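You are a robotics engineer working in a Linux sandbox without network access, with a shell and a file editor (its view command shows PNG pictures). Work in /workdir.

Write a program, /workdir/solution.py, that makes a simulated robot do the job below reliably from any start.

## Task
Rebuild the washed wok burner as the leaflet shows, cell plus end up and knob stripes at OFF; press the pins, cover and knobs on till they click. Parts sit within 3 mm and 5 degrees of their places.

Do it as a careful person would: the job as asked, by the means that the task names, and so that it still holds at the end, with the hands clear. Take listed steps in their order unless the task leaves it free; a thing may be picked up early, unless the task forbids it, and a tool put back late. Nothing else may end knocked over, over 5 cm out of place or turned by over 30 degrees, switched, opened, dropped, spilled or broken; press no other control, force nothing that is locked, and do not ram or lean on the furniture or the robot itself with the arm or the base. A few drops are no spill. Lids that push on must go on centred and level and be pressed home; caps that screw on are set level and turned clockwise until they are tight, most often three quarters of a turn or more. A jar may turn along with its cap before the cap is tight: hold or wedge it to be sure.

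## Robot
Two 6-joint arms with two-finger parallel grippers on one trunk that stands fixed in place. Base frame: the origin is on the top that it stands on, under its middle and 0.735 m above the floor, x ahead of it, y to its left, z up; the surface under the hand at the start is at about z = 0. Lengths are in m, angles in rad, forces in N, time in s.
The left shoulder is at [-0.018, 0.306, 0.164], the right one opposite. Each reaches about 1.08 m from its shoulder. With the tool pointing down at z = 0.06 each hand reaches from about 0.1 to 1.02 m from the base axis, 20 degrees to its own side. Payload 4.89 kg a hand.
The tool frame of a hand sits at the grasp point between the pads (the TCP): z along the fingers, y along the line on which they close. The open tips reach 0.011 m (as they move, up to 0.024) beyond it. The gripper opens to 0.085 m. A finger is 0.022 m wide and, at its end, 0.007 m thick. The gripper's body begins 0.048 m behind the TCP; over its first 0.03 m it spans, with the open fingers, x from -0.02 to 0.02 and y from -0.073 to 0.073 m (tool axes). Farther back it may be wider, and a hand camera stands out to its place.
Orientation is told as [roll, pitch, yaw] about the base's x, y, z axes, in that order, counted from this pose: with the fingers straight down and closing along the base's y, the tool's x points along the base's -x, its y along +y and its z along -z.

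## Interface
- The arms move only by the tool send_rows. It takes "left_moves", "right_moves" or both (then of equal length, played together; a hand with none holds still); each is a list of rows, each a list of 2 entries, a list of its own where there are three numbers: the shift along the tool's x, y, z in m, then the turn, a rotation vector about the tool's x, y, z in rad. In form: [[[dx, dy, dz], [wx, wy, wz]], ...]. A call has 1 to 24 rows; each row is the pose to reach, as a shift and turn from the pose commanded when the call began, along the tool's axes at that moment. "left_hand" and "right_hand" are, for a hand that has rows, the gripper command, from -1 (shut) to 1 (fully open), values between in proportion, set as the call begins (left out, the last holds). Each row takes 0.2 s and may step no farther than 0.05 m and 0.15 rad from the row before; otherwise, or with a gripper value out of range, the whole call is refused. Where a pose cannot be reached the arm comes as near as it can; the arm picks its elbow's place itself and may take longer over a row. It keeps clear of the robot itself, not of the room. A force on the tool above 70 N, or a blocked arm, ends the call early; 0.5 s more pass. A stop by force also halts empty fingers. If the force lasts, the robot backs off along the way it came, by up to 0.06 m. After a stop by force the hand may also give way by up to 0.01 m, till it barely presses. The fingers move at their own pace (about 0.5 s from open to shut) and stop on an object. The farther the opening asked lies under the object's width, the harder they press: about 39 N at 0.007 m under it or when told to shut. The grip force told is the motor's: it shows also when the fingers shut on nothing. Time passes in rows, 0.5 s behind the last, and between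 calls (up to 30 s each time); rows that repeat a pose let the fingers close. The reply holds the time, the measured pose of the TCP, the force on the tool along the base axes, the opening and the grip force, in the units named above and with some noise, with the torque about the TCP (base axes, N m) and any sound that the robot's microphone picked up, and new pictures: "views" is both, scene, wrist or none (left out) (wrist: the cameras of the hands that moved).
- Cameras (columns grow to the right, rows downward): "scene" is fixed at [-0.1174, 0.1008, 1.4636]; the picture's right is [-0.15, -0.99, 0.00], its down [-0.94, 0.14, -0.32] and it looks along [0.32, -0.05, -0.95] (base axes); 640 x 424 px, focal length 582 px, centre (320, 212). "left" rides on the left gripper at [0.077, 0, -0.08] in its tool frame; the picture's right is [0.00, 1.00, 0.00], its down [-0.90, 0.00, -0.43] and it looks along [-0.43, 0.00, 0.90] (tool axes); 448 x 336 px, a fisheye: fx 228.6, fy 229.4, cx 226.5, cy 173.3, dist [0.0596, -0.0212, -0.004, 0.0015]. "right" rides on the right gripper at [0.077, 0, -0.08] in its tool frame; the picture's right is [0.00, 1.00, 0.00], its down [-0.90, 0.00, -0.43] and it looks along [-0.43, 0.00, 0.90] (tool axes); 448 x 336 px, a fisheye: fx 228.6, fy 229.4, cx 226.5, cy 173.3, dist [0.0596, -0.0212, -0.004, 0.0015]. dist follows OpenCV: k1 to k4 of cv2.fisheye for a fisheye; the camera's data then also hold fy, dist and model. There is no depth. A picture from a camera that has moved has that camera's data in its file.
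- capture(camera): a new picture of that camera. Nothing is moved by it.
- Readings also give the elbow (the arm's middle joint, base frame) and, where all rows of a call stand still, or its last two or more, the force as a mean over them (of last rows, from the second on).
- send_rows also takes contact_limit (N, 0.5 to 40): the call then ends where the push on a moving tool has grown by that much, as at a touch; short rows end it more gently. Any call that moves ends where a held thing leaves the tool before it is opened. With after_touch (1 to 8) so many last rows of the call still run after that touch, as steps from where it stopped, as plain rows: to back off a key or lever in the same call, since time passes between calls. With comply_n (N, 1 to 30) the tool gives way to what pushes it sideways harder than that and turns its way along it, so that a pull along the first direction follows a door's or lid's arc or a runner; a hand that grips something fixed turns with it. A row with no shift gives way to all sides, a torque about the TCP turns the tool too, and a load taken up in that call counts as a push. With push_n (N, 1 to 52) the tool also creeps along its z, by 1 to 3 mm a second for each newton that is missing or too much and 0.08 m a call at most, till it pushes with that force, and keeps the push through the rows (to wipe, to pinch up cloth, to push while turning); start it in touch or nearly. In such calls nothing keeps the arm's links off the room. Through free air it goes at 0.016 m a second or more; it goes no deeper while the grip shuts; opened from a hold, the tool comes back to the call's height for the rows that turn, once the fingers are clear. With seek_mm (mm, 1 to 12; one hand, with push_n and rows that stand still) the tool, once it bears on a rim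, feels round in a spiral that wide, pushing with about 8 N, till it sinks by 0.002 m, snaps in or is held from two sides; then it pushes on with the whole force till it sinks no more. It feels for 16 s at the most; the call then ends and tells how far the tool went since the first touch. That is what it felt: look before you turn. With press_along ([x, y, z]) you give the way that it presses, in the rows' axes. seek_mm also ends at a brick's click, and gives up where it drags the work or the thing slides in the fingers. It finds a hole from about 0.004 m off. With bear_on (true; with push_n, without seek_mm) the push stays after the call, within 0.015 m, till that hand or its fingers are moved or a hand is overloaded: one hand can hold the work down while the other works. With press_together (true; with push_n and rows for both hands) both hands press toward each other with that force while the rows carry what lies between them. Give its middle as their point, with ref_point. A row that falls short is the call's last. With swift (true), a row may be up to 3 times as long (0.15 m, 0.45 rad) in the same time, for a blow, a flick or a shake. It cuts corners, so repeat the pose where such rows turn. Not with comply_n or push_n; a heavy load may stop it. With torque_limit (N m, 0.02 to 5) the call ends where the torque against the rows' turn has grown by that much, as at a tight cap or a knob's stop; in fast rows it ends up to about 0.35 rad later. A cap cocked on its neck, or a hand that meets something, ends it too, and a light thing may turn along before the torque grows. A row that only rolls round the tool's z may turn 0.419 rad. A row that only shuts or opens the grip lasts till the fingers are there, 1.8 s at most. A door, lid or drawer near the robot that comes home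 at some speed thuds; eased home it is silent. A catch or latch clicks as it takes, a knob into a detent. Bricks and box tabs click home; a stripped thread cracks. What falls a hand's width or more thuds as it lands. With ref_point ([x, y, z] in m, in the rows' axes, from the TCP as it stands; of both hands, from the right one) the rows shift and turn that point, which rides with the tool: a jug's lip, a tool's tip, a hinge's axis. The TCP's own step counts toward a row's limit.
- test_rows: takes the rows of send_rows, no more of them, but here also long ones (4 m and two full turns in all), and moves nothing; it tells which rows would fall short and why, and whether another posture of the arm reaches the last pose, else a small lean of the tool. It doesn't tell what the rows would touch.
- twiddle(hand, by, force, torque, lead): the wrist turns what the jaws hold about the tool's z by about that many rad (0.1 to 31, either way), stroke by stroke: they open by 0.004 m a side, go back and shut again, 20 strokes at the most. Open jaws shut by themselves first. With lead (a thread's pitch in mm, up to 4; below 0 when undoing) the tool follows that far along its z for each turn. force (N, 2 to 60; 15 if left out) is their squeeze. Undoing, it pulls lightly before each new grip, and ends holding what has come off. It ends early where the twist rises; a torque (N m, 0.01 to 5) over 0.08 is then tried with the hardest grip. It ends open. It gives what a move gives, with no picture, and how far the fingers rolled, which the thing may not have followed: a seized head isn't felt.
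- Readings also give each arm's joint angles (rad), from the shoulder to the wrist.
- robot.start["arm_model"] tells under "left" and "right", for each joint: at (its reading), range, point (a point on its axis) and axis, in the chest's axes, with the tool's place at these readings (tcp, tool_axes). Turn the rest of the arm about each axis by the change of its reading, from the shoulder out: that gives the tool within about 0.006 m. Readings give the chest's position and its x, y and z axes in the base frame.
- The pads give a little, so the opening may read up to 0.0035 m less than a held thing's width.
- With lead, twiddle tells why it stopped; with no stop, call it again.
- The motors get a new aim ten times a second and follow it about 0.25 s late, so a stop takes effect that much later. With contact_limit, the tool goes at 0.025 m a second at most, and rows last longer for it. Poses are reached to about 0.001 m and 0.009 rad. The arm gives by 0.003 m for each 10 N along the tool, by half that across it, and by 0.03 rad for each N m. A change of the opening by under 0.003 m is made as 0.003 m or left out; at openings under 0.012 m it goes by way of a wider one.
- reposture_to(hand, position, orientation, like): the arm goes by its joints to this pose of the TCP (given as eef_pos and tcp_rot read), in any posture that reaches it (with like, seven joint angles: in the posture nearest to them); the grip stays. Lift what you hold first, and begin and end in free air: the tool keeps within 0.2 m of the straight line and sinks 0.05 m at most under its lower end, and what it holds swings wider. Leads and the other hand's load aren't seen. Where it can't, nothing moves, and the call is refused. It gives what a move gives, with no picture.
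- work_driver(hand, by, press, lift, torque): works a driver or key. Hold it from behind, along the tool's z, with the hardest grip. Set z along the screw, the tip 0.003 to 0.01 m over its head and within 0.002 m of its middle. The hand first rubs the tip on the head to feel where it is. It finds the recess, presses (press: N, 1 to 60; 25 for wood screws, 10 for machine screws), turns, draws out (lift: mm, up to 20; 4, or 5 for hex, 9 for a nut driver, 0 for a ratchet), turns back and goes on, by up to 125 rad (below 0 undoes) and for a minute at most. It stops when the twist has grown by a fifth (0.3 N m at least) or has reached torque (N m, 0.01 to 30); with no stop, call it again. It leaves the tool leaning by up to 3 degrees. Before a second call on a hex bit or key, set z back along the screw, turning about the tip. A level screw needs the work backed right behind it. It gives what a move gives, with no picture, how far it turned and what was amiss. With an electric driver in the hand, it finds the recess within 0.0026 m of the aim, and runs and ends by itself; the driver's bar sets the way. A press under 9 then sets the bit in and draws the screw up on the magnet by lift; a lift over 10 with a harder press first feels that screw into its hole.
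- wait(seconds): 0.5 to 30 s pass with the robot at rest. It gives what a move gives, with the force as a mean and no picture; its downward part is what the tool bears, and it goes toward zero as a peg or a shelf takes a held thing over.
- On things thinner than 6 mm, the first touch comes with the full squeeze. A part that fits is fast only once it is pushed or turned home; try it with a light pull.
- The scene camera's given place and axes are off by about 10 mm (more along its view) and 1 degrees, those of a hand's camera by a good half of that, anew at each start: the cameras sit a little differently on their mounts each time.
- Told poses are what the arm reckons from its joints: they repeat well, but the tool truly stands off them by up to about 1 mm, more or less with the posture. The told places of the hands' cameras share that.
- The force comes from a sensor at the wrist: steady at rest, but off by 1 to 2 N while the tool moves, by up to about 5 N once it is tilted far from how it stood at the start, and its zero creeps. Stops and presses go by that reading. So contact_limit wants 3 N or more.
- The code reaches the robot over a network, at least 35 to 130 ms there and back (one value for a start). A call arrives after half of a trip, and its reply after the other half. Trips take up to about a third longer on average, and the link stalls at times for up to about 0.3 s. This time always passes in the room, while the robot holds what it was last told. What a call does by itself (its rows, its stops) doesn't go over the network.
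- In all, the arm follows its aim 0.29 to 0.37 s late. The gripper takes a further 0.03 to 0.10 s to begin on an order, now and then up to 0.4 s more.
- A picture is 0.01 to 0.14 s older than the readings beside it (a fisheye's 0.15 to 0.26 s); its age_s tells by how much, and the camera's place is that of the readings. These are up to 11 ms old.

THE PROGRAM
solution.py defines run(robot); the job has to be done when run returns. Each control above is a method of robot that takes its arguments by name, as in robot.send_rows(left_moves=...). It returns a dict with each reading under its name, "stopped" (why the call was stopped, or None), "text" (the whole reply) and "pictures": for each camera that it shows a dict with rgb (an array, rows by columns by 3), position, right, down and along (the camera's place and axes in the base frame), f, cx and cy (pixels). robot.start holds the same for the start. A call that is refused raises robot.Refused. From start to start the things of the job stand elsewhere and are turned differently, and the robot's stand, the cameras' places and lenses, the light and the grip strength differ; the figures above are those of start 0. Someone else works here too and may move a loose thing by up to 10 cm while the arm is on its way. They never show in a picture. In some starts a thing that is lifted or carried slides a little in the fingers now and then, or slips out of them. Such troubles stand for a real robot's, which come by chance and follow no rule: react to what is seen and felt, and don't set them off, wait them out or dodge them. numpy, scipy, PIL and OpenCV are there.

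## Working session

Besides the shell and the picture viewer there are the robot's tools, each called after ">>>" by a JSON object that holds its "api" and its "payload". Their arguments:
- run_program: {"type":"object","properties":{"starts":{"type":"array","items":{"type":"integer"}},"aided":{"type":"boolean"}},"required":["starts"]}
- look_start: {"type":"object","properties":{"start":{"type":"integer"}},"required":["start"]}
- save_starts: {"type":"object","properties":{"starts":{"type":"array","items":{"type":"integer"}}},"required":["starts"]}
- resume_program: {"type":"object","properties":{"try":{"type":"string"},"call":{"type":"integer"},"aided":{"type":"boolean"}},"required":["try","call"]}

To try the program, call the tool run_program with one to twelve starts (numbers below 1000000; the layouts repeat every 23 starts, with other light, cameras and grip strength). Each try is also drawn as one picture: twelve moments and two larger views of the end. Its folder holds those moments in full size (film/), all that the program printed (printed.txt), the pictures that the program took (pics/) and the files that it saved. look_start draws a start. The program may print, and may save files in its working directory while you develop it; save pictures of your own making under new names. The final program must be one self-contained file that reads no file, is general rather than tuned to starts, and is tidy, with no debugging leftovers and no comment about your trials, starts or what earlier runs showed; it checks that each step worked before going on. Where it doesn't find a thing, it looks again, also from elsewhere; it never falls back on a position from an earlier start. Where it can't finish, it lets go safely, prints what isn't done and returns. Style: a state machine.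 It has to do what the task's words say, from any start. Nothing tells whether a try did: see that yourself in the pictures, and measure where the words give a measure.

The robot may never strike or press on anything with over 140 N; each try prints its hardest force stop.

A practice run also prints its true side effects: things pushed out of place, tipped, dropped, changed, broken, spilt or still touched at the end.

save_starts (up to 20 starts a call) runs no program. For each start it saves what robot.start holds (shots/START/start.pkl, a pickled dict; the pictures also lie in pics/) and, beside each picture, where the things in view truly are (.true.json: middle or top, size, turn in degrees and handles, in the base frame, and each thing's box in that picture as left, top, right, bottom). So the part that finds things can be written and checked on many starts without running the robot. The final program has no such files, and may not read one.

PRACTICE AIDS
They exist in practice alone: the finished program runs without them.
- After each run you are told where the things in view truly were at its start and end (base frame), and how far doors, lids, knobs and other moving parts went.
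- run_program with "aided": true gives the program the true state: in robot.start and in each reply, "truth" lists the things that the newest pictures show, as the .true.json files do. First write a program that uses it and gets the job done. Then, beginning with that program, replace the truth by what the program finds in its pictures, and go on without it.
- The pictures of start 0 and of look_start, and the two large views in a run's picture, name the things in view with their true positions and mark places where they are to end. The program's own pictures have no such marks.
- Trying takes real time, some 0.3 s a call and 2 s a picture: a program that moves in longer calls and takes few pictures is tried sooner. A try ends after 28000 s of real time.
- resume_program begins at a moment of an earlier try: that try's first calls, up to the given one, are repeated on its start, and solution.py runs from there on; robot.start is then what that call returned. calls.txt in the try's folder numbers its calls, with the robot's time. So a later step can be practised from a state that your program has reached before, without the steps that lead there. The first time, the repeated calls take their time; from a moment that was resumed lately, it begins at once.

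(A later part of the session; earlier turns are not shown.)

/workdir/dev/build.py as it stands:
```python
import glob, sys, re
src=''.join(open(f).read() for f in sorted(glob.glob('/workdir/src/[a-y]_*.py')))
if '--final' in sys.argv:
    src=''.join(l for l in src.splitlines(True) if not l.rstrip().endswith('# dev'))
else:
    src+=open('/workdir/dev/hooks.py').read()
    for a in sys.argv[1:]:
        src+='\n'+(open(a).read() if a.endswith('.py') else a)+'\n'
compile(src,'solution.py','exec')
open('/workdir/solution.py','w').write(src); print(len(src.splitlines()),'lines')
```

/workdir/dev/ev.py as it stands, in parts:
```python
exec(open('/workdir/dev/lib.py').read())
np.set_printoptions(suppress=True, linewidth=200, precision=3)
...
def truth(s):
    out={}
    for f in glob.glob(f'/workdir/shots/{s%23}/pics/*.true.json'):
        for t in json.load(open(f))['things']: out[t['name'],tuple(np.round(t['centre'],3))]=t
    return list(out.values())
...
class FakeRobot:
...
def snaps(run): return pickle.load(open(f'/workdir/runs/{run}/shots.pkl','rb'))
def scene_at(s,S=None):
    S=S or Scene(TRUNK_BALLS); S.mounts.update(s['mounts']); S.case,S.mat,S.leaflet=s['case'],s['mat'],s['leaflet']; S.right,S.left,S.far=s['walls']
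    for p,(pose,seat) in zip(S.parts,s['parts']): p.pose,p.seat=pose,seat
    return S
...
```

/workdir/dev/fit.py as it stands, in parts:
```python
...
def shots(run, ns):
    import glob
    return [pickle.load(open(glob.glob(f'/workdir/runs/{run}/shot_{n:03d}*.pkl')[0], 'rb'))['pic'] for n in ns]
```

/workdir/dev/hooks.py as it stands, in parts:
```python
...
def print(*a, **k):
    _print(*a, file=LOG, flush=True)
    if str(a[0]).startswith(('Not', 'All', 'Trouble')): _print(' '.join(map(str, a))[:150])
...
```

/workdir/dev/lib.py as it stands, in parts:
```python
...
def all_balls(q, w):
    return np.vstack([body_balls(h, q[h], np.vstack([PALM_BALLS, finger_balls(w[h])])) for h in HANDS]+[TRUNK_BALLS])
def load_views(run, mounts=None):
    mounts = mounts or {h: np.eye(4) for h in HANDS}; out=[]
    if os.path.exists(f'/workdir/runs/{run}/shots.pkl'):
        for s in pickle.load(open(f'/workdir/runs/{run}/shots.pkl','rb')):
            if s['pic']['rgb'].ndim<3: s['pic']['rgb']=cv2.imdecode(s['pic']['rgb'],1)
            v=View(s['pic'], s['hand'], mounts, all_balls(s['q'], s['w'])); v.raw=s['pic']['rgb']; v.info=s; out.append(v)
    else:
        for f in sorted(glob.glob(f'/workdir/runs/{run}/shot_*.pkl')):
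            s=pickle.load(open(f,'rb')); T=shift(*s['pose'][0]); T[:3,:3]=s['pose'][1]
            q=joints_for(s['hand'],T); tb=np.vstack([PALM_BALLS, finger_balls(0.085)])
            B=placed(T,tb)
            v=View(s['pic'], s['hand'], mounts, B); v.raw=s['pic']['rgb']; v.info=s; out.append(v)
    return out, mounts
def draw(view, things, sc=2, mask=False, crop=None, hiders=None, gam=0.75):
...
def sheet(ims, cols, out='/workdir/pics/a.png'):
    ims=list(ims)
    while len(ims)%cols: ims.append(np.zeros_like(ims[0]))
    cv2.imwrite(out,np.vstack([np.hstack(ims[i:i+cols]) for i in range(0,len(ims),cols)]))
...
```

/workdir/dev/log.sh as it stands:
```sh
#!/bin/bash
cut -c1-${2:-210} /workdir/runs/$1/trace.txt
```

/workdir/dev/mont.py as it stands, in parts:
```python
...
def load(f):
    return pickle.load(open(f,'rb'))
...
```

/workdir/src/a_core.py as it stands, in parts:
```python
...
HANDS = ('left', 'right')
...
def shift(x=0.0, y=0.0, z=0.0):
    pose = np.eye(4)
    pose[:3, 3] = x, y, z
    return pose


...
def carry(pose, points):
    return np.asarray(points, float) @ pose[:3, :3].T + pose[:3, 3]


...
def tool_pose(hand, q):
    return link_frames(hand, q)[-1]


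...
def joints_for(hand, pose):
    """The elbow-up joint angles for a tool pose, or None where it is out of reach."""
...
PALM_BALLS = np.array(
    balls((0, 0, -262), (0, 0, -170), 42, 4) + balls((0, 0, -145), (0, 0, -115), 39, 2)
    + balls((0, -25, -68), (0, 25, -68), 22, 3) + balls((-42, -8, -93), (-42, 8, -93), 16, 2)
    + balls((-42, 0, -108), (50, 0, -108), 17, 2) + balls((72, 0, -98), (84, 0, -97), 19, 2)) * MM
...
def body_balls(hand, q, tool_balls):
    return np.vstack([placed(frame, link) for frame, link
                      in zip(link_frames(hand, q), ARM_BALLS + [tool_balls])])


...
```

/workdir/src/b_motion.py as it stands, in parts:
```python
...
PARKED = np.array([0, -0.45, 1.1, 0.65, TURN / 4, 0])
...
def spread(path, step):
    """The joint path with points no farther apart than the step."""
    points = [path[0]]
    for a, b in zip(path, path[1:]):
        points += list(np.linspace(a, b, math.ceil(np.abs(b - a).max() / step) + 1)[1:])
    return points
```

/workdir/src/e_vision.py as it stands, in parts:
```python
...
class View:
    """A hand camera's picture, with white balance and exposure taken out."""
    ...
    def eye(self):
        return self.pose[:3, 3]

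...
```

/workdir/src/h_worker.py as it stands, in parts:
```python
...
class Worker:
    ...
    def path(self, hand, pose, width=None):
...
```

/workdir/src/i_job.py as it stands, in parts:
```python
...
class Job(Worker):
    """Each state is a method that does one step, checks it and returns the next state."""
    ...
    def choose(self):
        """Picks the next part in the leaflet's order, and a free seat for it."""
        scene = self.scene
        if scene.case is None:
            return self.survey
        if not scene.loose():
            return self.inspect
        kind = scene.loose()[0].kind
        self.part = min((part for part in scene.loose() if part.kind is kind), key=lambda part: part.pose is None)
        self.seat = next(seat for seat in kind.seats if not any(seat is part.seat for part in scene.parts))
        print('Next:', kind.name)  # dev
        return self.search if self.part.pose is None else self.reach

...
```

```bash
cd /workdir && sed -i "s/        print('Next:', kind.name)  # dev/        trace('Next:', kind.name)  # dev/" src/i_job.py && python3 dev/build.py && python3 - <<'EOF'
import sys; sys.argv=['x']
exec(open('/workdir/dev/ev.py').read())
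print([(t['name'],t['centre']) for t in truth(4) if 'knob' in t['name']])
EOF
```

```text
1912 lines
[('black gas knob', [0.238, -0.48, 0.02])]
```

>>> {"api": "run_program", "payload": {"starts": [23,45,27]}}

```text
start 23: the program ran to its end; ended at 1525 s after 479 calls; force stops 0; side effects: pressed on passage walls with the arm or base; picture: runs/013_start23/film.png
truly, at the start (base frame, m): wok burner case middle [0.292, 0.069, 0.05], turned -95.0 degrees; blue drip pan middle [0.42, 0.346, 0.01], turned -92.0 degrees; burner head middle [0.196, 0.298, 0.022], turned -72.0 degrees; brass flame ring middle [0.227, 0.469, 0.008], turned -112.0 degrees; brass centre burner middle [0.238, -0.278, 0.019], turned -62.0 degrees; red cell middle [0.328, -0.295, 0.039], turned -90.0 degrees; wok support arm middle [0.414, -0.144, 0.04], turned 0.0 degrees; wok support arm middle [0.414, -0.192, 0.04], turned 0.0 degrees; wok support arm middle [0.414, -0.24, 0.04], turned 0.0 degrees; wok support arm middle [0.414, -0.288, 0.04], turned 0.0 degrees; wok support arm middle [0.414, -0.336, 0.04], turned 0.0 degrees; chrome bezel middle [0.238, -0.14, 0.02], turned -90.0 degrees; chrome bezel middle [0.238, -0.212, 0.02], turned -90.0 degrees; cell cover middle [0.628, -0.156, 0.011], turned -20.0 degrees; white spark pin middle [0.186, -0.42, 0.022], turned -110.0 degrees; black gas knob middle [0.104, -0.144, 0.012], turned -15.0 degrees
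truly, at the end (base frame, m): wok burner case middle [0.292, 0.069, 0.05], turned -95.0 degrees; blue drip pan middle [0.327, 0.067, 0.08], turned -97.0 degrees; burner head middle [0.196, 0.298, 0.022], turned -72.0 degrees; brass flame ring middle [0.227, 0.469, 0.008], turned -112.0 degrees; brass centre burner middle [0.238, -0.278, 0.019], turned -62.0 degrees; red cell middle [0.328, -0.295, 0.039], turned -90.0 degrees; wok support arm middle [0.414, -0.144, 0.04], turned 0.0 degrees; wok support arm middle [0.414, -0.192, 0.04], turned 0.0 degrees; wok support arm middle [0.414, -0.24, 0.04], turned 0.0 degrees; wok support arm middle [0.414, -0.288, 0.04], turned 0.0 degrees; wok support arm middle [0.414, -0.336, 0.04], turned 0.0 degrees; chrome bezel middle [0.238, -0.14, 0.02], turned -90.0 degrees; chrome bezel middle [0.238, -0.212, 0.02], turned -90.0 degrees; cell cover middle [0.628, -0.156, 0.011], turned -20.0 degrees; white spark pin middle [0.293, 0.152, 0.08], turned 138.0 degrees; black gas knob middle [0.104, -0.144, 0.012], turned -15.0 degrees
Trouble with the white spark pin: it has not clicked home
Trouble with the white spark pin: it was not found
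Trouble with the white spark pin: it was not found
Trouble with the white spark pin: it was not found
Trouble while stopping: the right arm was stopped on its way: stopped in row 4 (right hand): the arm was blocked (upper arm on something outside); the
Not done: white spark pin, copper flame sensor, burner head, flame ring, centre burner, support arm, support arm, support arm, support arm, support ar

start 45: the program ran to its end; ended at 1466 s after 482 calls; force stops 0; side effects: none; picture: runs/013_start45/film.png
truly, at the start (base frame, m): wok burner case middle [0.307, -0.118, 0.05], turned -90.0 degrees; blue drip pan middle [0.419, 0.142, 0.01], turned 178.0 degrees; burner head middle [0.215, 0.086, 0.022], turned -87.0 degrees; brass flame ring middle [0.111, 0.22, 0.008], turned -6.0 degrees; brass centre burner middle [0.328, -0.445, 0.019], turned -90.0 degrees; red cell middle [0.328, -0.495, 0.039], turned -90.0 degrees; wok support arm middle [0.414, -0.344, 0.04], turned 0.0 degrees; wok support arm middle [0.414, -0.392, 0.04], turned 0.0 degrees; wok support arm middle [0.414, -0.44, 0.04], turned 0.0 degrees; wok support arm middle [0.414, -0.488, 0.04], turned 0.0 degrees; wok support arm middle [0.414, -0.536, 0.04], turned 0.0 degrees; chrome bezel middle [0.238, -0.34, 0.02], turned -90.0 degrees; chrome bezel middle [0.238, -0.412, 0.02], turned -90.0 degrees; cell cover middle [0.379, -0.644, 0.011], turned -123.0 degrees; white spark pin middle [0.45, -0.313, 0.019], turned -78.0 degrees; black gas knob middle [0.254, -0.479, 0.02], turned -39.0 degrees
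truly, at the end (base frame, m): wok burner case middle [0.307, -0.118, 0.05], turned -90.0 degrees; blue drip pan middle [0.343, -0.118, 0.08], turned 162.0 degrees; burner head middle [0.215, 0.086, 0.022], turned -87.0 degrees; brass flame ring middle [0.111, 0.22, 0.008], turned -6.0 degrees; brass centre burner middle [0.328, -0.445, 0.019], turned -90.0 degrees; red cell middle [0.328, -0.495, 0.039], turned -90.0 degrees; wok support arm middle [0.414, -0.344, 0.04], turned 0.0 degrees; wok support arm middle [0.414, -0.392, 0.04], turned 0.0 degrees; wok support arm middle [0.414, -0.44, 0.04], turned 0.0 degrees; wok support arm middle [0.414, -0.488, 0.04], turned 0.0 degrees; wok support arm middle [0.414, -0.536, 0.04], turned 0.0 degrees; chrome bezel middle [0.238, -0.34, 0.02], turned -90.0 degrees; chrome bezel middle [0.238, -0.412, 0.02], turned -90.0 degrees; cell cover middle [0.379, -0.644, 0.011], turned -123.0 degrees; white spark pin middle [0.45, -0.313, 0.019], turned -78.0 degrees; black gas knob middle [0.254, -0.479, 0.02], turned -39.0 degrees
Trouble with the white spark pin: it is no longer where it was
Trouble with the white spark pin: it was not found
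Trouble with the white spark pin: it was not found
Trouble with the white spark pin: it was not found
Not done: white spark pin, copper flame sensor, burner head, flame ring, centre burner, support arm, support arm, support arm, support arm, support ar

start 27: the program ran to its end; ended at 776 s after 388 calls; force stops 0; side effects: none; picture: runs/013_start27/film.png
truly, at the start (base frame, m): wok burner case middle [0.357, -0.139, 0.05], turned -90.0 degrees; blue drip pan middle [0.388, 0.21, 0.01], turned -87.0 degrees; burner head middle [0.179, 0.127, 0.022], turned 57.0 degrees; brass flame ring middle [0.18, 0.324, 0.008], turned -173.0 degrees; brass centre burner middle [0.307, -0.415, 0.019], turned -110.0 degrees; red cell middle [0.328, -0.495, 0.039], turned -90.0 degrees; wok support arm middle [0.414, -0.344, 0.04], turned 0.0 degrees; wok support arm middle [0.414, -0.392, 0.04], turned 0.0 degrees; wok support arm middle [0.414, -0.44, 0.04], turned 0.0 degrees; wok support arm middle [0.414, -0.488, 0.04], turned 0.0 degrees; wok support arm middle [0.414, -0.536, 0.04], turned 0.0 degrees; chrome bezel middle [0.238, -0.34, 0.02], turned -90.0 degrees; chrome bezel middle [0.238, -0.412, 0.02], turned -90.0 degrees; cell cover middle [0.496, -0.377, 0.016], turned -7.0 degrees; white spark pin middle [0.166, -0.554, 0.022], turned 140.0 degrees; black gas knob middle [0.238, -0.48, 0.02], turned -55.0 degrees
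truly, at the end (base frame, m): wok burner case middle [0.357, -0.139, 0.05], turned -90.0 degrees; blue drip pan middle [0.39, -0.139, 0.08], turned -117.0 degrees; burner head middle [0.392, -0.139, 0.092], turned 11.0 degrees; brass flame ring middle [0.392, -0.14, 0.1], turned 146.0 degrees; brass centre burner middle [0.391, -0.138, 0.117], turned -63.0 degrees; wok support arm middle [0.316, -0.083, 0.102], turned 144.0 degrees; wok support arm middle [0.316, -0.194, 0.102], turned -145.0 degrees; wok support arm middle [0.421, -0.229, 0.102], turned -72.0 degrees; wok support arm middle [0.422, -0.049, 0.102], turned 71.0 degrees; wok support arm middle [0.487, -0.14, 0.102], turned 0.0 degrees; chrome bezel middle [0.234, -0.153, 0.075], turned -106.0 degrees; chrome bezel middle [0.235, -0.23, 0.075], turned -76.0 degrees; cell cover middle [0.24, -0.041, 0.086], turned 44.0 degrees; black gas knob middle [0.234, -0.231, 0.091], turned -90.0 degrees; copper flame sensor middle [0.373, -0.198, 0.093], turned -2.0 degrees; black gas knob middle [0.235, -0.154, 0.091], turned -91.0 degrees
All parts are in place.
```

```bash
cd /workdir; bash dev/log.sh 013_start23 230 | grep -v "snap [0-9]" | awk '/Next: white/{p=1} p' | head -90
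```

```text
    Next: white spark pin
    -- reach 203.6
    plan white spark pin right 5.24
    hold [-0.0086  0.0049 -0.0477] [ 0.157   0.5861 -0.5077] 0.034
    confirm [ 2.2  0.1 -0. ] 0.55
    -- take 213.6
    down None [ 0.3721 -0.2533  0.5226] [ 0.7 -1.  -0.5]
    confirm [-0.6  0.6 -0. ] 0.4
    grip 0.012 [ 0.8 -0.9 -0.4] 41.2
    lift 0.012 [ 0.5 -0.3 -0.9] [0.07, 0.17, -0.07] None | 
    held 0.23 0.2 [-7.5 -0.2  9.9]
    watch [ 1.   0.8 -0.8] [ 0.  -0.1 -0. ]
    -- bring 220.7
    held 0.35 0.33 [-4.5 -0.   6.2]
    watch [0. 0. 0.] [ 0.1 -0.2  0. ]
    case [-0.52  0.07 -0.03] [0.0015 0.0008 0.0003] 0.77
    held 0.49 0.34 [-2.5  0.1  3.7]
    watch [ 0.2  0.2 -0.2] [ 0.  -0.3 -0. ]
    case [-0.64  0.28  0.89] [0.0021 0.0006 0.0004] 0.72
    -- insert 227.7
    in [ 0.45 -0.12  8.43] [-1.8  0.3  0.5] 0.012 TOUCH | 
    push [-0.25  2.58  7.83] [-4.3  1.5 23.9] 0.0116 None | 
    push [-0.15  2.68  7.83] [-4.5  4.  23.5] 0.0116 None | 
    -- release 235.2
    open 0.0204 [-1.6  0.1 -0.2] None | 
    -- press 239.1
    in [ -0.24   0.47 -11.94] [ 0.  -0.1  0.7] 0.0 None | 
    push [  0.46   0.57 -24.84] [ -5.5 -10.   34. ] 0.0 None | 
    push [  0.46   0.57 -24.84] [-5.2 -9.5 33.8] 0.0 None | 
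    -- check 252.4
    case [-0.4  -0.59  0.3 ] [ 0.0018  0.0006 -0.0006] 0.82
    seated white spark pin [0.06, 0.11, 0.03, -0.01] [-4.8 -3.8  0.9] [ 0.3  3.9 -0.8] 1.75
    look right [0.27 0.06 0.2 ] 0.67 6.2
    look right [0.32 0.15 0.2 ] 0.3 2.3
    case [-0.49 -0.04  0.08] [0.0011 0.0008 0.0011] 0.77
    seated white spark pin [0.17, -0.01, 0.01, -0.01] [0.7 1.1 0.1] [0. 0. 0.] 0.43
    look right [0.34 0.14 0.2 ] 0.09 0.9
    look right [0.38 0.1  0.2 ] 0.02 0.3
    case [-0.19 -0.13 -0.18] [ 0.      0.0016 -0.0006] 0.76
    seated white spark pin [0.14, 0.02, 0.0, -0.01] [ 1.  -0.9 -0.1] [ 0. -0.  0.] 0.45
Trouble with the white spark pin: it has not clicked home
    -- recover 277.0
    -- choose 279.5
    Next: white spark pin
    -- search 279.5
    look right [0.25 0.13 0.18] 2.72 51.3
    look right [0.32 0.22 0.14] 2.43 37.3
    look right [0.39 0.24 0.12] 1.0 24.7
    look right [0.21 0.03 0.19] 0.74 19.1
    look left [0.36 0.14 0.17] 0.42 14.6
    look left [0.06 0.17 0.13] 4.36 194.3
    look left [0.49 0.29 0.14] 3.52 175.3
    look left [ 0.52 -0.03  0.12] 4.8 158.6
    look left [ 0.18 -0.07  0.11] 3.0 134.9
    look left [ 0.37 -0.12  0.1 ] 1.94 116.7
    look left [ 0.48 -0.01  0.12] 1.97 107.1
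    look left [0.2  0.29 0.14] 1.99 95.9
    look left [0.48 0.25 0.1 ] 1.83 86.5
    look left [0.43 0.58 0.13] 7.37 832.0
    look left [0.2  0.49 0.13] 5.66 792.9
    look left [0.05 0.61 0.11] 6.28 762.3
    look left [ 0.56 -0.33  0.12] 5.09 730.2
    look left [ 0.31 -0.25  0.11] 6.04 684.4
    look left [ 0.44 -0.52  0.12] 5.53 651.0
    look left [ 0.3  -0.43  0.1 ] 5.74 618.3
    look left [ 0.66 -0.03  0.1 ] 3.76 588.3
    look left [0.39 0.72 0.11] 3.39 567.5
    look left [0.57 0.68 0.13] 3.43 539.6
    look left [0.44 0.47 0.11] 3.55 521.6
    look right [ 0.61 -0.5   0.1 ] 2.6 499.8
    look right [ 0.11 -0.25  0.1 ] 3.42 473.1
    look right [-0.03 -0.26  0.1 ] 3.21 444.6
    look right [ 0.38 -0.27  0.12] 2.77 429.8
    look right [ 0.17 -0.57  0.09] 4.34 412.6
    look right [ 0.67 -0.16  0.1 ] 1.93 390.5
    look right [ 0.1  -0.07  0.16] 1.69 376.7
    look right [0.66 0.09 0.13] 1.54 364.2
    look right [0.12 0.17 0.14] 1.65 352.4
    look left [-0.06  0.28  0.1 ] 1.19 342.8
    look left [-0.07  0.56  0.15] 1.72 332.0
    look left [0.09 0.64 0.12] 1.87 325.4
    look left [0.25 0.64 0.12] 2.72 311.6
    white spark pin 0.45 [ 448. -340.   29.] 0.0 
Trouble with the white spark pin: it was not found
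    -- recover 576.0
    -- choose 608.3
    -- survey 608.3
    look left [0.27 0.61 0.33] 3.46 30.8
    look left [0.11 0.67 0.26] 1.14 15.6
    look left [0.28 0.51 0.27] 0.43 8.8
```

```bash
cd /workdir && cat > dev/show.py <<'EOF'
"""show.py RUN first last [scale] [crop-size]: snaps with their noted models"""
exec(open('/workdir/dev/lib.py').read())
run=sys.argv[1]; idx=[int(a) for a in sys.argv[2].split(',')] if ',' in sys.argv[2] else range(*map(int,sys.argv[2].split(':')))
sc=int(sys.argv[3]) if len(sys.argv)>3 else 1; size=int(sys.argv[4]) if len(sys.argv)>4 else None
at=np.array(eval(sys.argv[5])) if len(sys.argv)>5 else None
mounts={h:np.eye(4) for h in HANDS}; SS=pickle.load(open(f'/workdir/runs/{run}/shots.pkl','rb')); ims=[]
for i in idx:
    s=SS[i]; s['pic']['rgb']=cv2.imdecode(s['pic']['rgb'],1); v=View(s['pic'],s['hand'],dict(s['mounts']),all_balls(s['q'],s['w'])); v.raw=s['pic']['rgb']
    th=[(globals()[n],p) for n,p in s['notes']]
    c=at if at is not None else (carry(th[0][1],th[0][0].middle) if th else s['pose'][:3,3])
    im=draw(v,th if os.environ.get('NOTES','1')=='1' else [],sc,crop=(c,size) if size else None); cv2.putText(im,f"{i} {s['state']}",(4,14),0,0.5,(0,255,255),1); ims.append(im)
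sheet(ims,min(len(ims),max(1,1400//ims[0].shape[1])))
EOF
grep -n "snap" runs/013_start23/trace.txt | awk -F: '$1>150' | head -0; awk '/Next: white/{p=1} p' runs/013_start23/trace.txt | grep -m8 "\[snap"
```

```text
    [snap 37 right]
    [snap 38 right]
    [snap 39 right]
    [snap 40 right]
    [snap 41 right]
    [snap 42 right]
    [snap 43 right]
    [snap 44 right]
```

```bash
cd /workdir && python3 dev/show.py 013_start23 37:42 4 340 && cp pics/a.png pics/b.png && python3 dev/show.py 013_start23 42:50 3 340 "[0.293,0.152,0.08]" && python3 -c "
import cv2,numpy as np
a=cv2.imread('/workdir/pics/b.png');b=cv2.imread('/workdir/pics/a.png');cv2.imwrite('/workdir/pics/a.png',np.vstack([a,b]))"
```

```text
(no output)
```

View /workdir/pics/a.png

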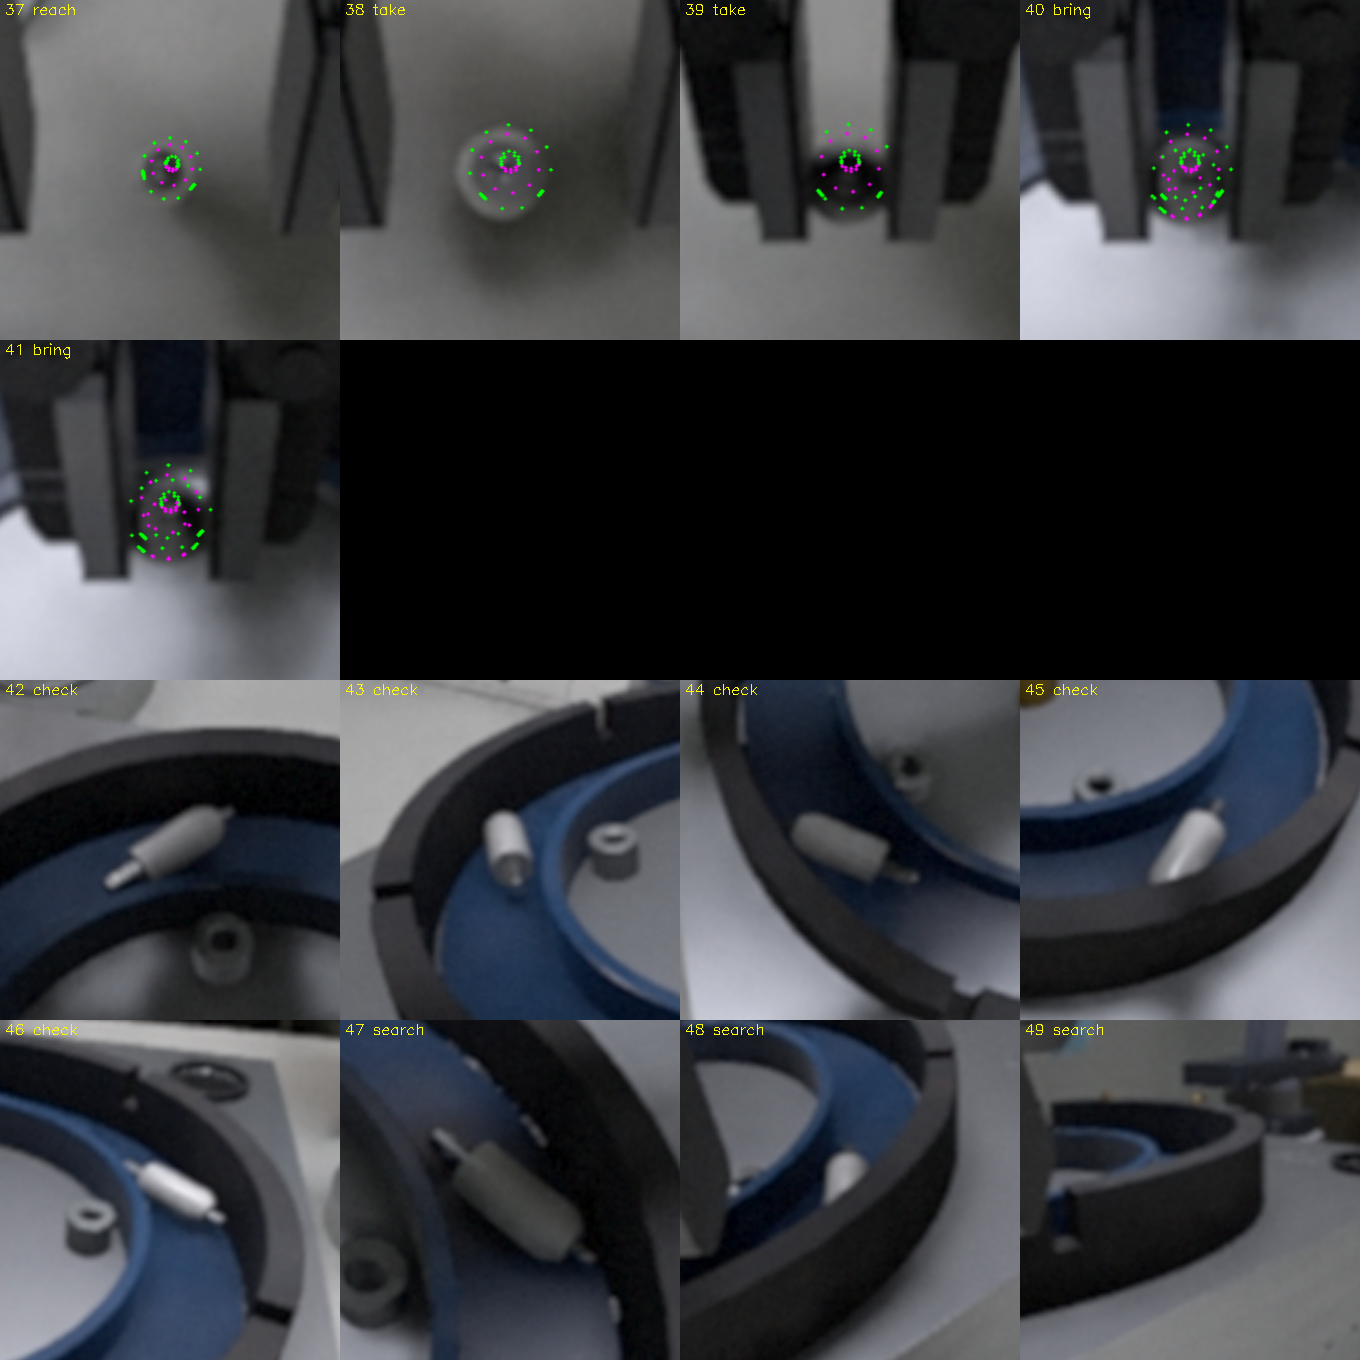

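```bash
cd /workdir && for r in runs/012_* runs/013_start27; do awk -v r=${r#runs/} '/Next:/{p=($0 ~ /pin|sensor/); n=substr($0,index($0,"Next:")+6,5)} p && /^    (in|push|top) /{ s=$0; gsub(/stopped in row [0-9]+ \((left|right) hand\): /,"",s); gsub(/; the commanded pose is now the measured one/,"",s); gsub(/it sank and bears again, or is held from two sides/,"SANK",s); gsub(/the (left|right) tool went since the first touch/,"went",s); gsub(/ +/," ",s); printf "%s %s %s%s\n", r, n, substr(s,2,105), (s ~ /snap/ ? " *SNAP*" : "")}' $r/trace.txt; done | sed 's/_start/ /; s/0\.01[0-9]* //' | head -100
```

```text
012 0 white in [0.71 0.81 6.45] [ 0.4 -0.1 -2.8] TOUCH | 
012 0 white push [-2.09 -3.89 1.35] [14.5 -1.1 5.8] None | went: [-0.0023, -0.0045, -0.0038]
012 0 white push [-1.89 -4.09 -0.25] [11.1 -1.2 23.6] None | 
012 0 white push [-1.69 -3.89 -1.35] [13.5 -2.3 24.6] None | 
012 0 white top [-0. 0.5 4.06] [ 0. -0.5 2.3] 0.0 TOUCH | 
012 0 white push [ 1.9 2.4 -3.14] [ 1.9 0.6 33.6] 0.0 None | heard: snap *SNAP*
012 0 coppe in [-0.28 0.13 7.22] [-1.1 0.3 1.8] TOUCH | 
012 0 coppe push [-0.28 1.43 -5.48] [-0.2 0.8 1.5] SANK | went: [-0.0002, 0.0011, -0.0117] heard: snap SANK *SNAP*
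012 1 white in [ 0.26 -0.36 8.85] [ 0.3 -0.2 0. ] TOUCH | 
012 1 white push [ 0.56 -0.76 -3.05] [ 0.3 -0.6 1. ] SANK | went: [0.0003, 0.0, -0.0104] heard: snap SANK *SNAP*
012 1 coppe in [-0.42 0.06 5.98] [ 1.2 -1.1 -2.4] TOUCH | 
012 1 coppe push [-1.82 1.66 -1.42] [3.9 0.3 7.6] None | went: [-0.0015, 0.0018, -0.0061]
012 1 coppe push [-1.52 1.66 -6.62] [ 2.7 2.8 24.2] None | heard: snap *SNAP*
012 11 white in [-0.51 -0.02 6.57] [ 1.1 0. -1.5] TOUCH | 
012 11 white push [ 1.99 -2.32 0.27] [0.1 2.8 8.7] None | went: [0.0022, -0.0021, -0.0051]
012 11 white push [ 2.89 -2.62 -2.83] [-2.2 0.6 23.7] None | 
012 11 white push [ 2.89 -2.92 -3.73] [-3.2 1.1 25.9] None | 
012 11 white top [0.79 0.19 3.56] [-0.1 -0.2 1.4] 0.0 TOUCH | 
012 11 white push [ 2.59 -0.51 -2.14] [-2.1 0.1 34. ] 0.0 None | heard: snap *SNAP*
012 11 coppe in [ 0.28 -0.27 -6.36] [ 0. -1.5 2.4] TOUCH | 
012 11 coppe push [ 1.18 -0.07 -18.86] [ 0.3 -1.8 17.5] None | heard: snap *SNAP*
012 12 white in [-0.3 0.05 5.66] [ 0. -0.1 -1.4] TOUCH | 
012 12 white push [-1.2 -1.55 -3.74] [-0.1 0.3 1.4] SANK | went: [-0.0009, -0.0017, -0.0078] heard: snap SANK *SNAP*
012 12 coppe in [-0.3 -0.14 0.33] [-0.6 0.2 -0.3] TOUCH | 
012 12 coppe push [ 2.1 1.86 -11.47] [ 2.9 5.1 16.6] None | 
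012 12 coppe push [ 1.4 1.56 -16.27] [0.3 1.4 0.5] the force on the tool passed its limit at 70 N (the readings 
012 12 coppe top [ 0.61 0.32 -4.84] [0.1 0.3 0. ] 0.0 None | stops so far: 1, the hardest at 70 N
012 12 coppe push [ 0.51 0.62 -33.04] [-7. -7.1 33.1] 0.0 None | stops so far: 1, the hardest at 70 N
012 12 coppe push [ 0.51 0.62 -33.04] [-7.1 -7. 32.8] 0.0 None | stops so far: 1, the hardest at 70 N
012 13 white in [0.31 0.16 7.4 ] [ 0. 0.3 -1.4] TOUCH | 
012 13 white push [ 1.01 -0.04 0.2 ] [-0.1 0. 1.5] SANK | went: [0.0005, 0.0, -0.0077] heard: snap SANK *SNAP*
012 13 coppe in [ 0.04 -0.17 6.53] [-0.3 0.3 -1.5] TOUCH | 
012 13 coppe push [ 1.94 -1.87 1.43] [2.2 0.7 5.9] None | went: [0.0017, -0.0019, -0.004]
012 13 coppe push [ 1.74 -1.77 -2.97] [-4.2 4.9 25.8] None | heard: snap *SNAP*
012 3 white in [ 0.45 -0.09 6.95] [ 1.3 -1. -1.4] TOUCH | 
012 3 white push [3.55 1.31 0.75] [ 4.6 -8.6 7.6] None | went: [0.0029, 0.0015, -0.0041]
012 3 white push [ 3.35 1.61 -1.55] [ 3.5 -9.3 24.3] None | 
012 3 white push [ 3.35 1.71 -1.65] [ 3. -12.2 24.5] None | 
012 3 white top [0.61 0.27 4.66] [0.5 0.2 1.8] 0.0 TOUCH | 
012 3 white push [ 1.31 1.27 -1.44] [-3.3 -1.4 34.4] 0.0 None | heard: snap *SNAP*
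012 3 coppe in [ 0.34 0.02 10.49] [0.3 0.2 0.9] TOUCH | 
012 3 coppe push [ 1.94 -1.28 -4.91] [-0.2 -0.1 2.1] SANK | went: [0.0014, -0.0014, -0.0153] heard: snap SANK *SNAP*
012 4 white in [0.54 0.09 6.76] [-0.1 0.2 -2.3] TOUCH | 
012 4 white push [ 1.54 -1.81 -0.04] [-3.1 -1.2 8.1] None | went: [0.001, -0.0015, -0.0053]
012 4 white push [ 1.04 -0.11 -7.14] [-7.9 1. 23.3] None | heard: snap *SNAP*
012 4 coppe in [ 0.06 -0.25 6.26] [ 0.7 -0.2 -2.8] TOUCH | 
012 4 coppe push [ 1.26 -1.45 -1.94] [-9.9 8.3 8.2] None | went: [0.0009, -0.0013, -0.0062]
012 4 coppe push [ 1.06 -1.45 -3.54] [-16.6 3.7 25.4] None | 
012 4 coppe push [ 1.06 -1.45 -3.54] [-16.6 3.8 25.9] None | 
012 4 coppe top [0.56 0.58 2.26] [ 0. -0.1 -0.3] 0.0 TOUCH | 
012 4 coppe push [ 3.16 1.28 -1.74] [-2.1 -0.6 34.1] 0.0 None | heard: snap *SNAP*
012 6 white in [-0.43 0.43 11.44] [-0.3 -0.1 2.1] TOUCH | 
012 6 white push [-4.43 2.53 6.94] [-1.3 -0.5 4.7] SANK | went: [-0.0039, 0.0023, -0.0043] SANK
012 6 white in [ 0.97 -0.33 12.13] [ 0.5 -1.2 0.2] TOUCH | 
012 6 white push [ 0.77 -0.53 1.33] [-0.2 0.2 1.2] SANK | went: [0.0006, -0.0008, -0.0086] heard: snap SANK *SNAP*
012 6 coppe in [-0.49 0.13 9.96] [-1.2 0.1 0.3] TOUCH | 
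012 6 coppe push [-0.29 0.13 -3.24] [-0.7 0.4 2. ] SANK | went: [-0.0005, 0.0, -0.0108] heard: snap SANK *SNAP*
012 7 white in [ 0.07 -0.36 7.33] [ 0.1 0.6 -2.4] TOUCH | 
012 7 white push [-0.13 -3.36 2.63] [ 8.1 12.4 6.7] None | went: [-0.0003, -0.003, -0.0031]
012 7 white push [-0.63 -2.46 -1.97] [ 5. 10.5 24. ] None | heard: snap *SNAP*
012 7 coppe in [-0.18 -0.07 9.97] [-0.2 0.9 0.8] TOUCH | 
012 7 coppe push [-1.08 0.13 -2.53] [0.1 1.6 1.2] SANK | went: [-0.0007, 0.0004, -0.0097] heard: snap SANK *SNAP*
012 8 white in [-0.41 0.46 6.42] [ 0.7 0.6 -3.1] TOUCH | 
012 8 white push [ 0.79 -4.44 1.02] [10.6 11.5 4.8] None | went: [0.001, -0.0046, -0.0043]
012 8 white push [ 0.89 -4.44 0.22] [ 9.2 5.4 23.3] None | 
012 8 white push [ 0.79 -4.44 0.02] [ 9.2 5.5 23.6] None | 
012 8 white top [0.5 0.32 4.36] [-0.7 -0.3 1.1] 0.0 TOUCH | 
012 8 white push [ 2.4 2.52 -6.44] [ 2.3 1.3 29. ] 0.0 None | heard: snap *SNAP*
012 8 coppe in [ 0.23 -0.17 6.32] [-0.5 -0.5 -2.4] TOUCH | 
012 8 coppe push [-1.47 -0.47 1.02] [-1.8 -4.4 10.8] None | went: [-0.0017, -0.0003, -0.004]
012 8 coppe push [-0.57 0.23 -3.18] [-1.7 -6.5 24.7] None | heard: snap *SNAP*
012 9 white in [0.47 0.06 6.65] [ 0.4 0. -1.9] TOUCH | 
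012 9 white push [ 1.07 -2.54 1.15] [ 3.8 -3.3 5. ] None | went: [0.0005, -0.0024, -0.004]
012 9 white push [ 0.57 -1.54 -5.55] [-0.4 2.8 23.2] None | heard: snap *SNAP*
012 9 coppe in [-0.09 0.08 7.89] [-0.2 0.3 -1.9] TOUCH | 
012 9 coppe push [ 2.61 0.38 -2.01] [0. 0. 1.6] SANK | went: [0.0024, 0.0001, -0.008] heard: snap SANK *SNAP*
013 27 white in [ 0.32 -5.51] [-0.3 0.5 0.3] 0.012 TOUCH | 
013 27 white push [ 0.02 0.69 -1.29] [-5.4 -3.7 24.9] None | heard: snap *SNAP*
013 27 coppe in [-0.32 0.08 9.24] [-0.2 0.6 1.2] TOUCH | 
013 27 coppe push [-0.02 2.88 0.34] [0.3 4.1 2.7] None | went: [0.0005, 0.0026, -0.0073]
013 27 coppe push [-0.12 3.18 -5.06] [-5. 2. 22.1] None | 
013 27 coppe push [ 0.18 3.28 -6.36] [-5.5 1.6 24.1] None | 
013 27 coppe in [0.63 0.26 3.56] [-0.1 0.2 1.4] 0.0 TOUCH | 
013 27 coppe push [ 2.83 1.16 -2.04] [-1.8 -0.2 35. ] 0.0 None | heard: snap *SNAP*
```

```bash
cd /workdir && bash dev/log.sh 013_start23 200 | grep -v "snap [0-9]" | grep -n "^case\|^Trouble\|calibrate\|mat " | head -30;  bash dev/log.sh 013_start23 300 | tail -8; bash dev/log.sh 013_start45 200 | grep -v "snap [0-9]\|look" | grep -n "white\|confirm" | head -24; tail -4 runs/013_start23/calls.txt | cut -c1-200
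```

```text
5:    calibrate left 0.7603 [0.3265 0.0654] -0.0837
18:    calibrate right 0.7735 [0.3269 0.0667] -0.0798
23:    calibrate left 0.7486 [0.3264 0.0653] -0.0822
24:    calibrate right 0.7451 [0.3269 0.0667] -0.0797
25:    mat 0.1832 0.1057 [ 0.331  -0.1172] 1.6056
26:    mat 0.8589 0.6125 [ 0.4137 -0.2408] -0.0015
27:    mat 0.1432 0.1163 [ 0.3535 -0.1207] 1.1386
28:    mat 0.1043 0.0872 [ 0.2828 -0.2437] -3.1141
81:case [ 0.3269  0.0667 -0.    ] -0.0796923047001728 walls -0.6400000000000001 0.7720000000000002 0.7460000000000001 cpu 38.686383278
167:Trouble with the white spark pin: it has not clicked home
210:Trouble with the white spark pin: it was not found
217:    calibrate left 0.13 [0.0677 0.6428] 1.4828
218:    calibrate left 0.1051 [0.0637 0.6346] 2.5818
219:    calibrate left 0.0989 [0.0651 0.6161] 1.1244
220:    calibrate left 0.0986 [0.0678 0.6377] 2.539
222:    calibrate left 0.1463 [0.0641 0.6147] -0.0498
223:    calibrate left 0.1441 [0.0591 0.6309] 1.4196
224:    calibrate left 0.1431 [0.0695 0.622 ] 1.6166
225:    calibrate left 0.1201 [0.0697 0.6228] 0.7069
227:    calibrate left 0.7814 [0.3326 0.0592] -0.0854
235:    calibrate right 0.7314 [0.327  0.0666] -0.0808
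243:    calibrate left 0.7199 [0.3268 0.0655] -0.0796
244:    calibrate right 0.7456 [0.3273 0.0666] -0.0804
245:    mat 0.942 0.6549 [ 0.4141 -0.2397] -0.0022
246:    mat 0.222 0.1061 [ 0.265  -0.2395] 3.1415
247:    mat 0.1545 0.1286 [ 0.3261 -0.1297] 1.5172
248:    mat 0.0766 0.0745 [ 0.3415 -0.309 ] -1.4767
292:case [ 0.3273  0.0666 -0.    ] -0.08043246775441745 walls -0.6400000000000001 0.7660000000000002 0.7440000000000001 cpu 447.713172085
353:Trouble with the white spark pin: it was not found
360:    calibrate left 0.7899 [0.3266 0.0655] -0.0803
    [snap 204 right]
    look right [-0.06 -0.19  0.11] 2.16 391.5
    [snap 205 right]
Trouble with the white spark pin: it was not found
    -- give_up 1492.5
Trouble while stopping: the right arm was stopped on its way: stopped in row 4 (right hand): the arm was blocked (upper arm on something outside); the commanded pose is now the measured one
Not done: white spark pin, copper flame sensor, burner head, flame ring, centre burner, support arm, support arm, support arm, support arm, support arm, cell, cell cover, bezel, bezel, knob, knob
cpu 1124.767982094
30:    white spark pin 0.6 [ 444. -441.   29.] 0.0 
31:    white spark pin 0.46 [ 463. -248.   29.] 0.26 
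50:    white spark pin 0.66 [ 321. -487.   29.] 0.0 
53:   white spark pin None
74:    confirm [ 0.7 -0.2  0. ] 0.83
77:    confirm [0.3 0.3 0. ] 0.74
97:    Next: white spark pin
99:    white spark pin 0.5 [ 446. -360.   23.] 0.9 TAKEN
101:    plan white spark pin right 8.34
103:    confirm [0.  0.3 0. ] 0.24
104:Trouble with the white spark pin: it is no longer where it was
107:    Next: white spark pin
109:    white spark pin 0.46 [ 463. -244.   21.] 0.0 
110:Trouble with the white spark pin: it was not found
143:    white spark pin 0.61 [ 337. -488.   22.] 0.05 
166:    white spark pin 0.47 [ 341. -490.   29.] 0.0 
169:   white spark pin None
186:    Next: white spark pin
188:    white spark pin 0.59 [ 335. -484.   29.] 0.0 
189:    white spark pin 0.48 [ 444. -345.   29.] 0.0 
190:    white spark pin 0.59 [ 335. -484.   29.] 0.0 
191:Trouble with the white spark pin: it was not found
222:    white spark pin 0.52 [ 339. -495.   29.] 0.0 
242:    white spark pin 0.52 [ 316. -494.   29.] 0.0 
476 1491.2 s send_rows
477 1492.5 s send_rows
478 1492.7 s capture
479 1524.7 s send_rows
```

```bash
cd /workdir && cat > /tmp/a.py <<'EOF'
exec(open('/workdir/dev/ev.py').read())
SS=snaps('013_start23'); s=SS[-1]; print(s['q'])
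S=scene_at(s); J=Job(FakeRobot(s['q'],s['w'])); J.scene=S; S.case=None
p=J.path('right',tool_pose('right',PARKED))
for q in spread(p,0.15)[:12]:
    B=body_balls('right',q,PALM_BALLS); i=np.argmin(B[:,0]-B[:,3]); j=np.argmin(B[:,1]-B[:,3]); print(q.round(2),B[i].round(3),B[j].round(3))
xs=[]
for run in sorted(glob.glob('/workdir/runs/01[23]_*')):
    m=[]
    for s in snaps(os.path.basename(run)):
        for h in HANDS:
            B=body_balls(h,s['q'][h],PALM_BALLS); i=np.argmin(B[:,0]-B[:,3]); m.append((B[i,0]-B[i,3],B[i,1],B[i,2]))
    print(os.path.basename(run),np.round(min(m),2),end='; ')
EOF
python3 /tmp/a.py; awk '/Next: white/{p=1} p' runs/013_start45/trace.txt | grep -m5 "\[snap"; python3 dev/show.py 013_start45 38:46 3 340 "[0.45,-0.313,0.019]"
```

```text
{'left': array([ 0.021, -0.442,  1.098,  0.653,  1.574,  0.021]), 'right': array([ 2.129, -0.127,  2.435,  1.927,  2.244,  2.149])}
    [snap 37 right]
    [snap 38 right]
    [snap 39 right]
    [snap 40 right]
    [snap 41 right]Traceback (most recent call last):
  File "/tmp/a.py", line 5, in <module>
    for q in spread(p,0.15)[:12]:
             ~~~~~~^^^^^^^^
  File "/workdir/src/b_motion.py", line 138, in spread
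    points = [path[0]]
              ~~~~^^^
TypeError: 'NoneType' object is not subscriptable
```

View /workdir/pics/a.png

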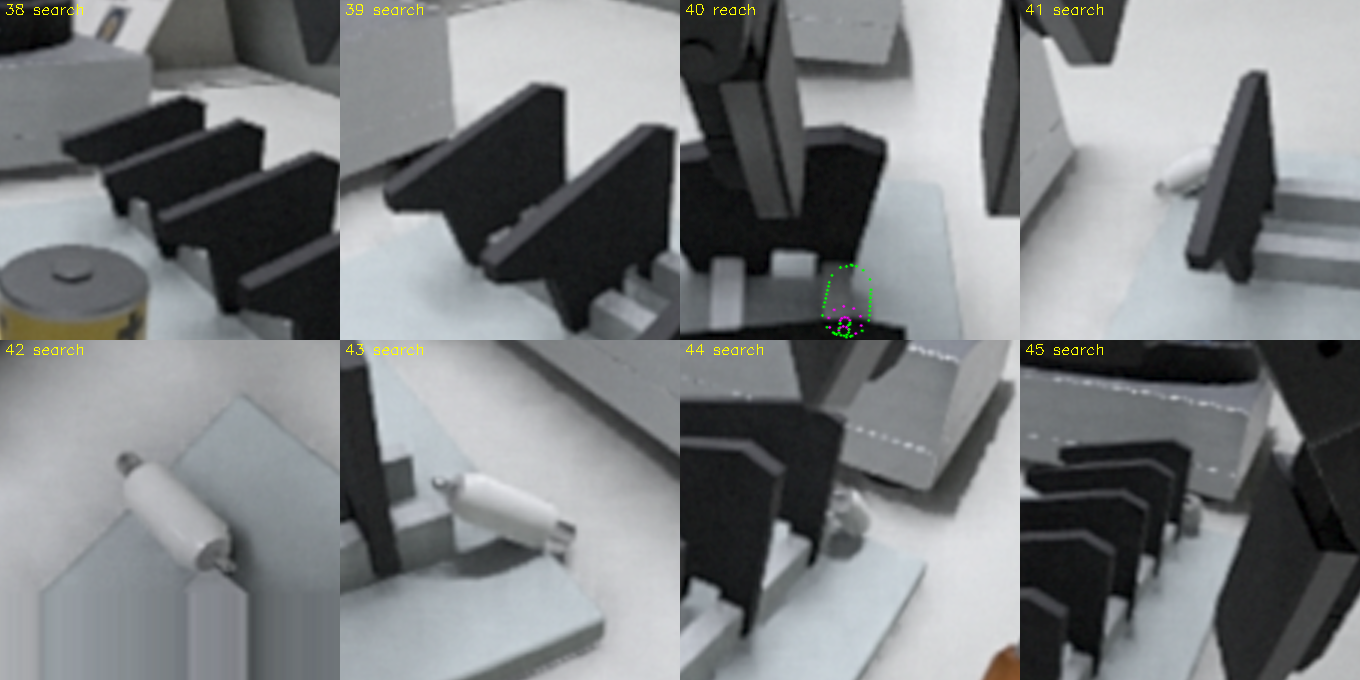

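```bash
cd /workdir && cat > /tmp/a.py <<'EOF'
exec(open('/workdir/dev/ev.py').read())
SS=snaps('013_start23'); s=SS[-1]
q0=s['q']['right']
for q in [q0,joints_for('right',shift(z=0.045)@tool_pose('right',q0)),joints_for('right',shift(z=0.1)@tool_pose('right',q0))]:
    B=body_balls('right',q,PALM_BALLS); i=np.argmin(B[:,0]-B[:,3]); j=np.argmin(B[:,1]-B[:,3]); print(q.round(2),B[i].round(3),B[j].round(3))
for run in sorted(glob.glob('/workdir/runs/01[23]_*')):
    m=[]
    for s in snaps(os.path.basename(run)):
        for h in HANDS:
            B=body_balls(h,s['q'][h],PALM_BALLS); i=np.argmin(B[:,0]-B[:,3]); m.append((B[i,0]-B[i,3],B[i,1],B[i,2]))
    print(os.path.basename(run),np.round(min(m),2),end='; ')
EOF
python3 /tmp/a.py; ls runs/013_start23/film | tail -3
```

```text
[ 2.13 -0.13  2.44  1.93  2.24  2.15] [-0.242 -0.213  0.299  0.042] [-0.036 -0.544  0.586  0.057]
[ 2.13 -0.22  2.36  1.76  2.24  2.15] [-0.242 -0.213  0.344  0.042] [-0.015 -0.577  0.579  0.057]
[ 2.13 -0.3   2.26  1.58  2.24  2.15] [-0.242 -0.213  0.399  0.042] [ 0.002 -0.605  0.57   0.057]
012_start0 [-0.33  0.46  0.47]; 012_start1 [-0.38  0.36  0.34]; 012_start10 [-0.36 -0.4   0.43]; 012_start11 [-0.34  0.24  0.34]; 012_start12 [-0.3  -0.4   0.49]; 012_start13 [-0.35 -0.36  0.44]; 012_start3 [-0.37 -0.48  0.41]; 012_start4 [-0.29 -0.2   0.38]; 012_start6 [-0.3  -0.27  0.42]; 012_start7 [-0.31  0.46  0.48]; 012_start8 [-0.32 -0.39  0.44]; 012_start9 [-0.3   0.35  0.45]; 013_start23 [-0.32 -0.35  0.47]; 013_start27 [-0.28 -0.4   0.51]; 013_start45 [-0.38 -0.49  0.39]; 09_1173s.png
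10_1307s.png
11_1525s.png
```

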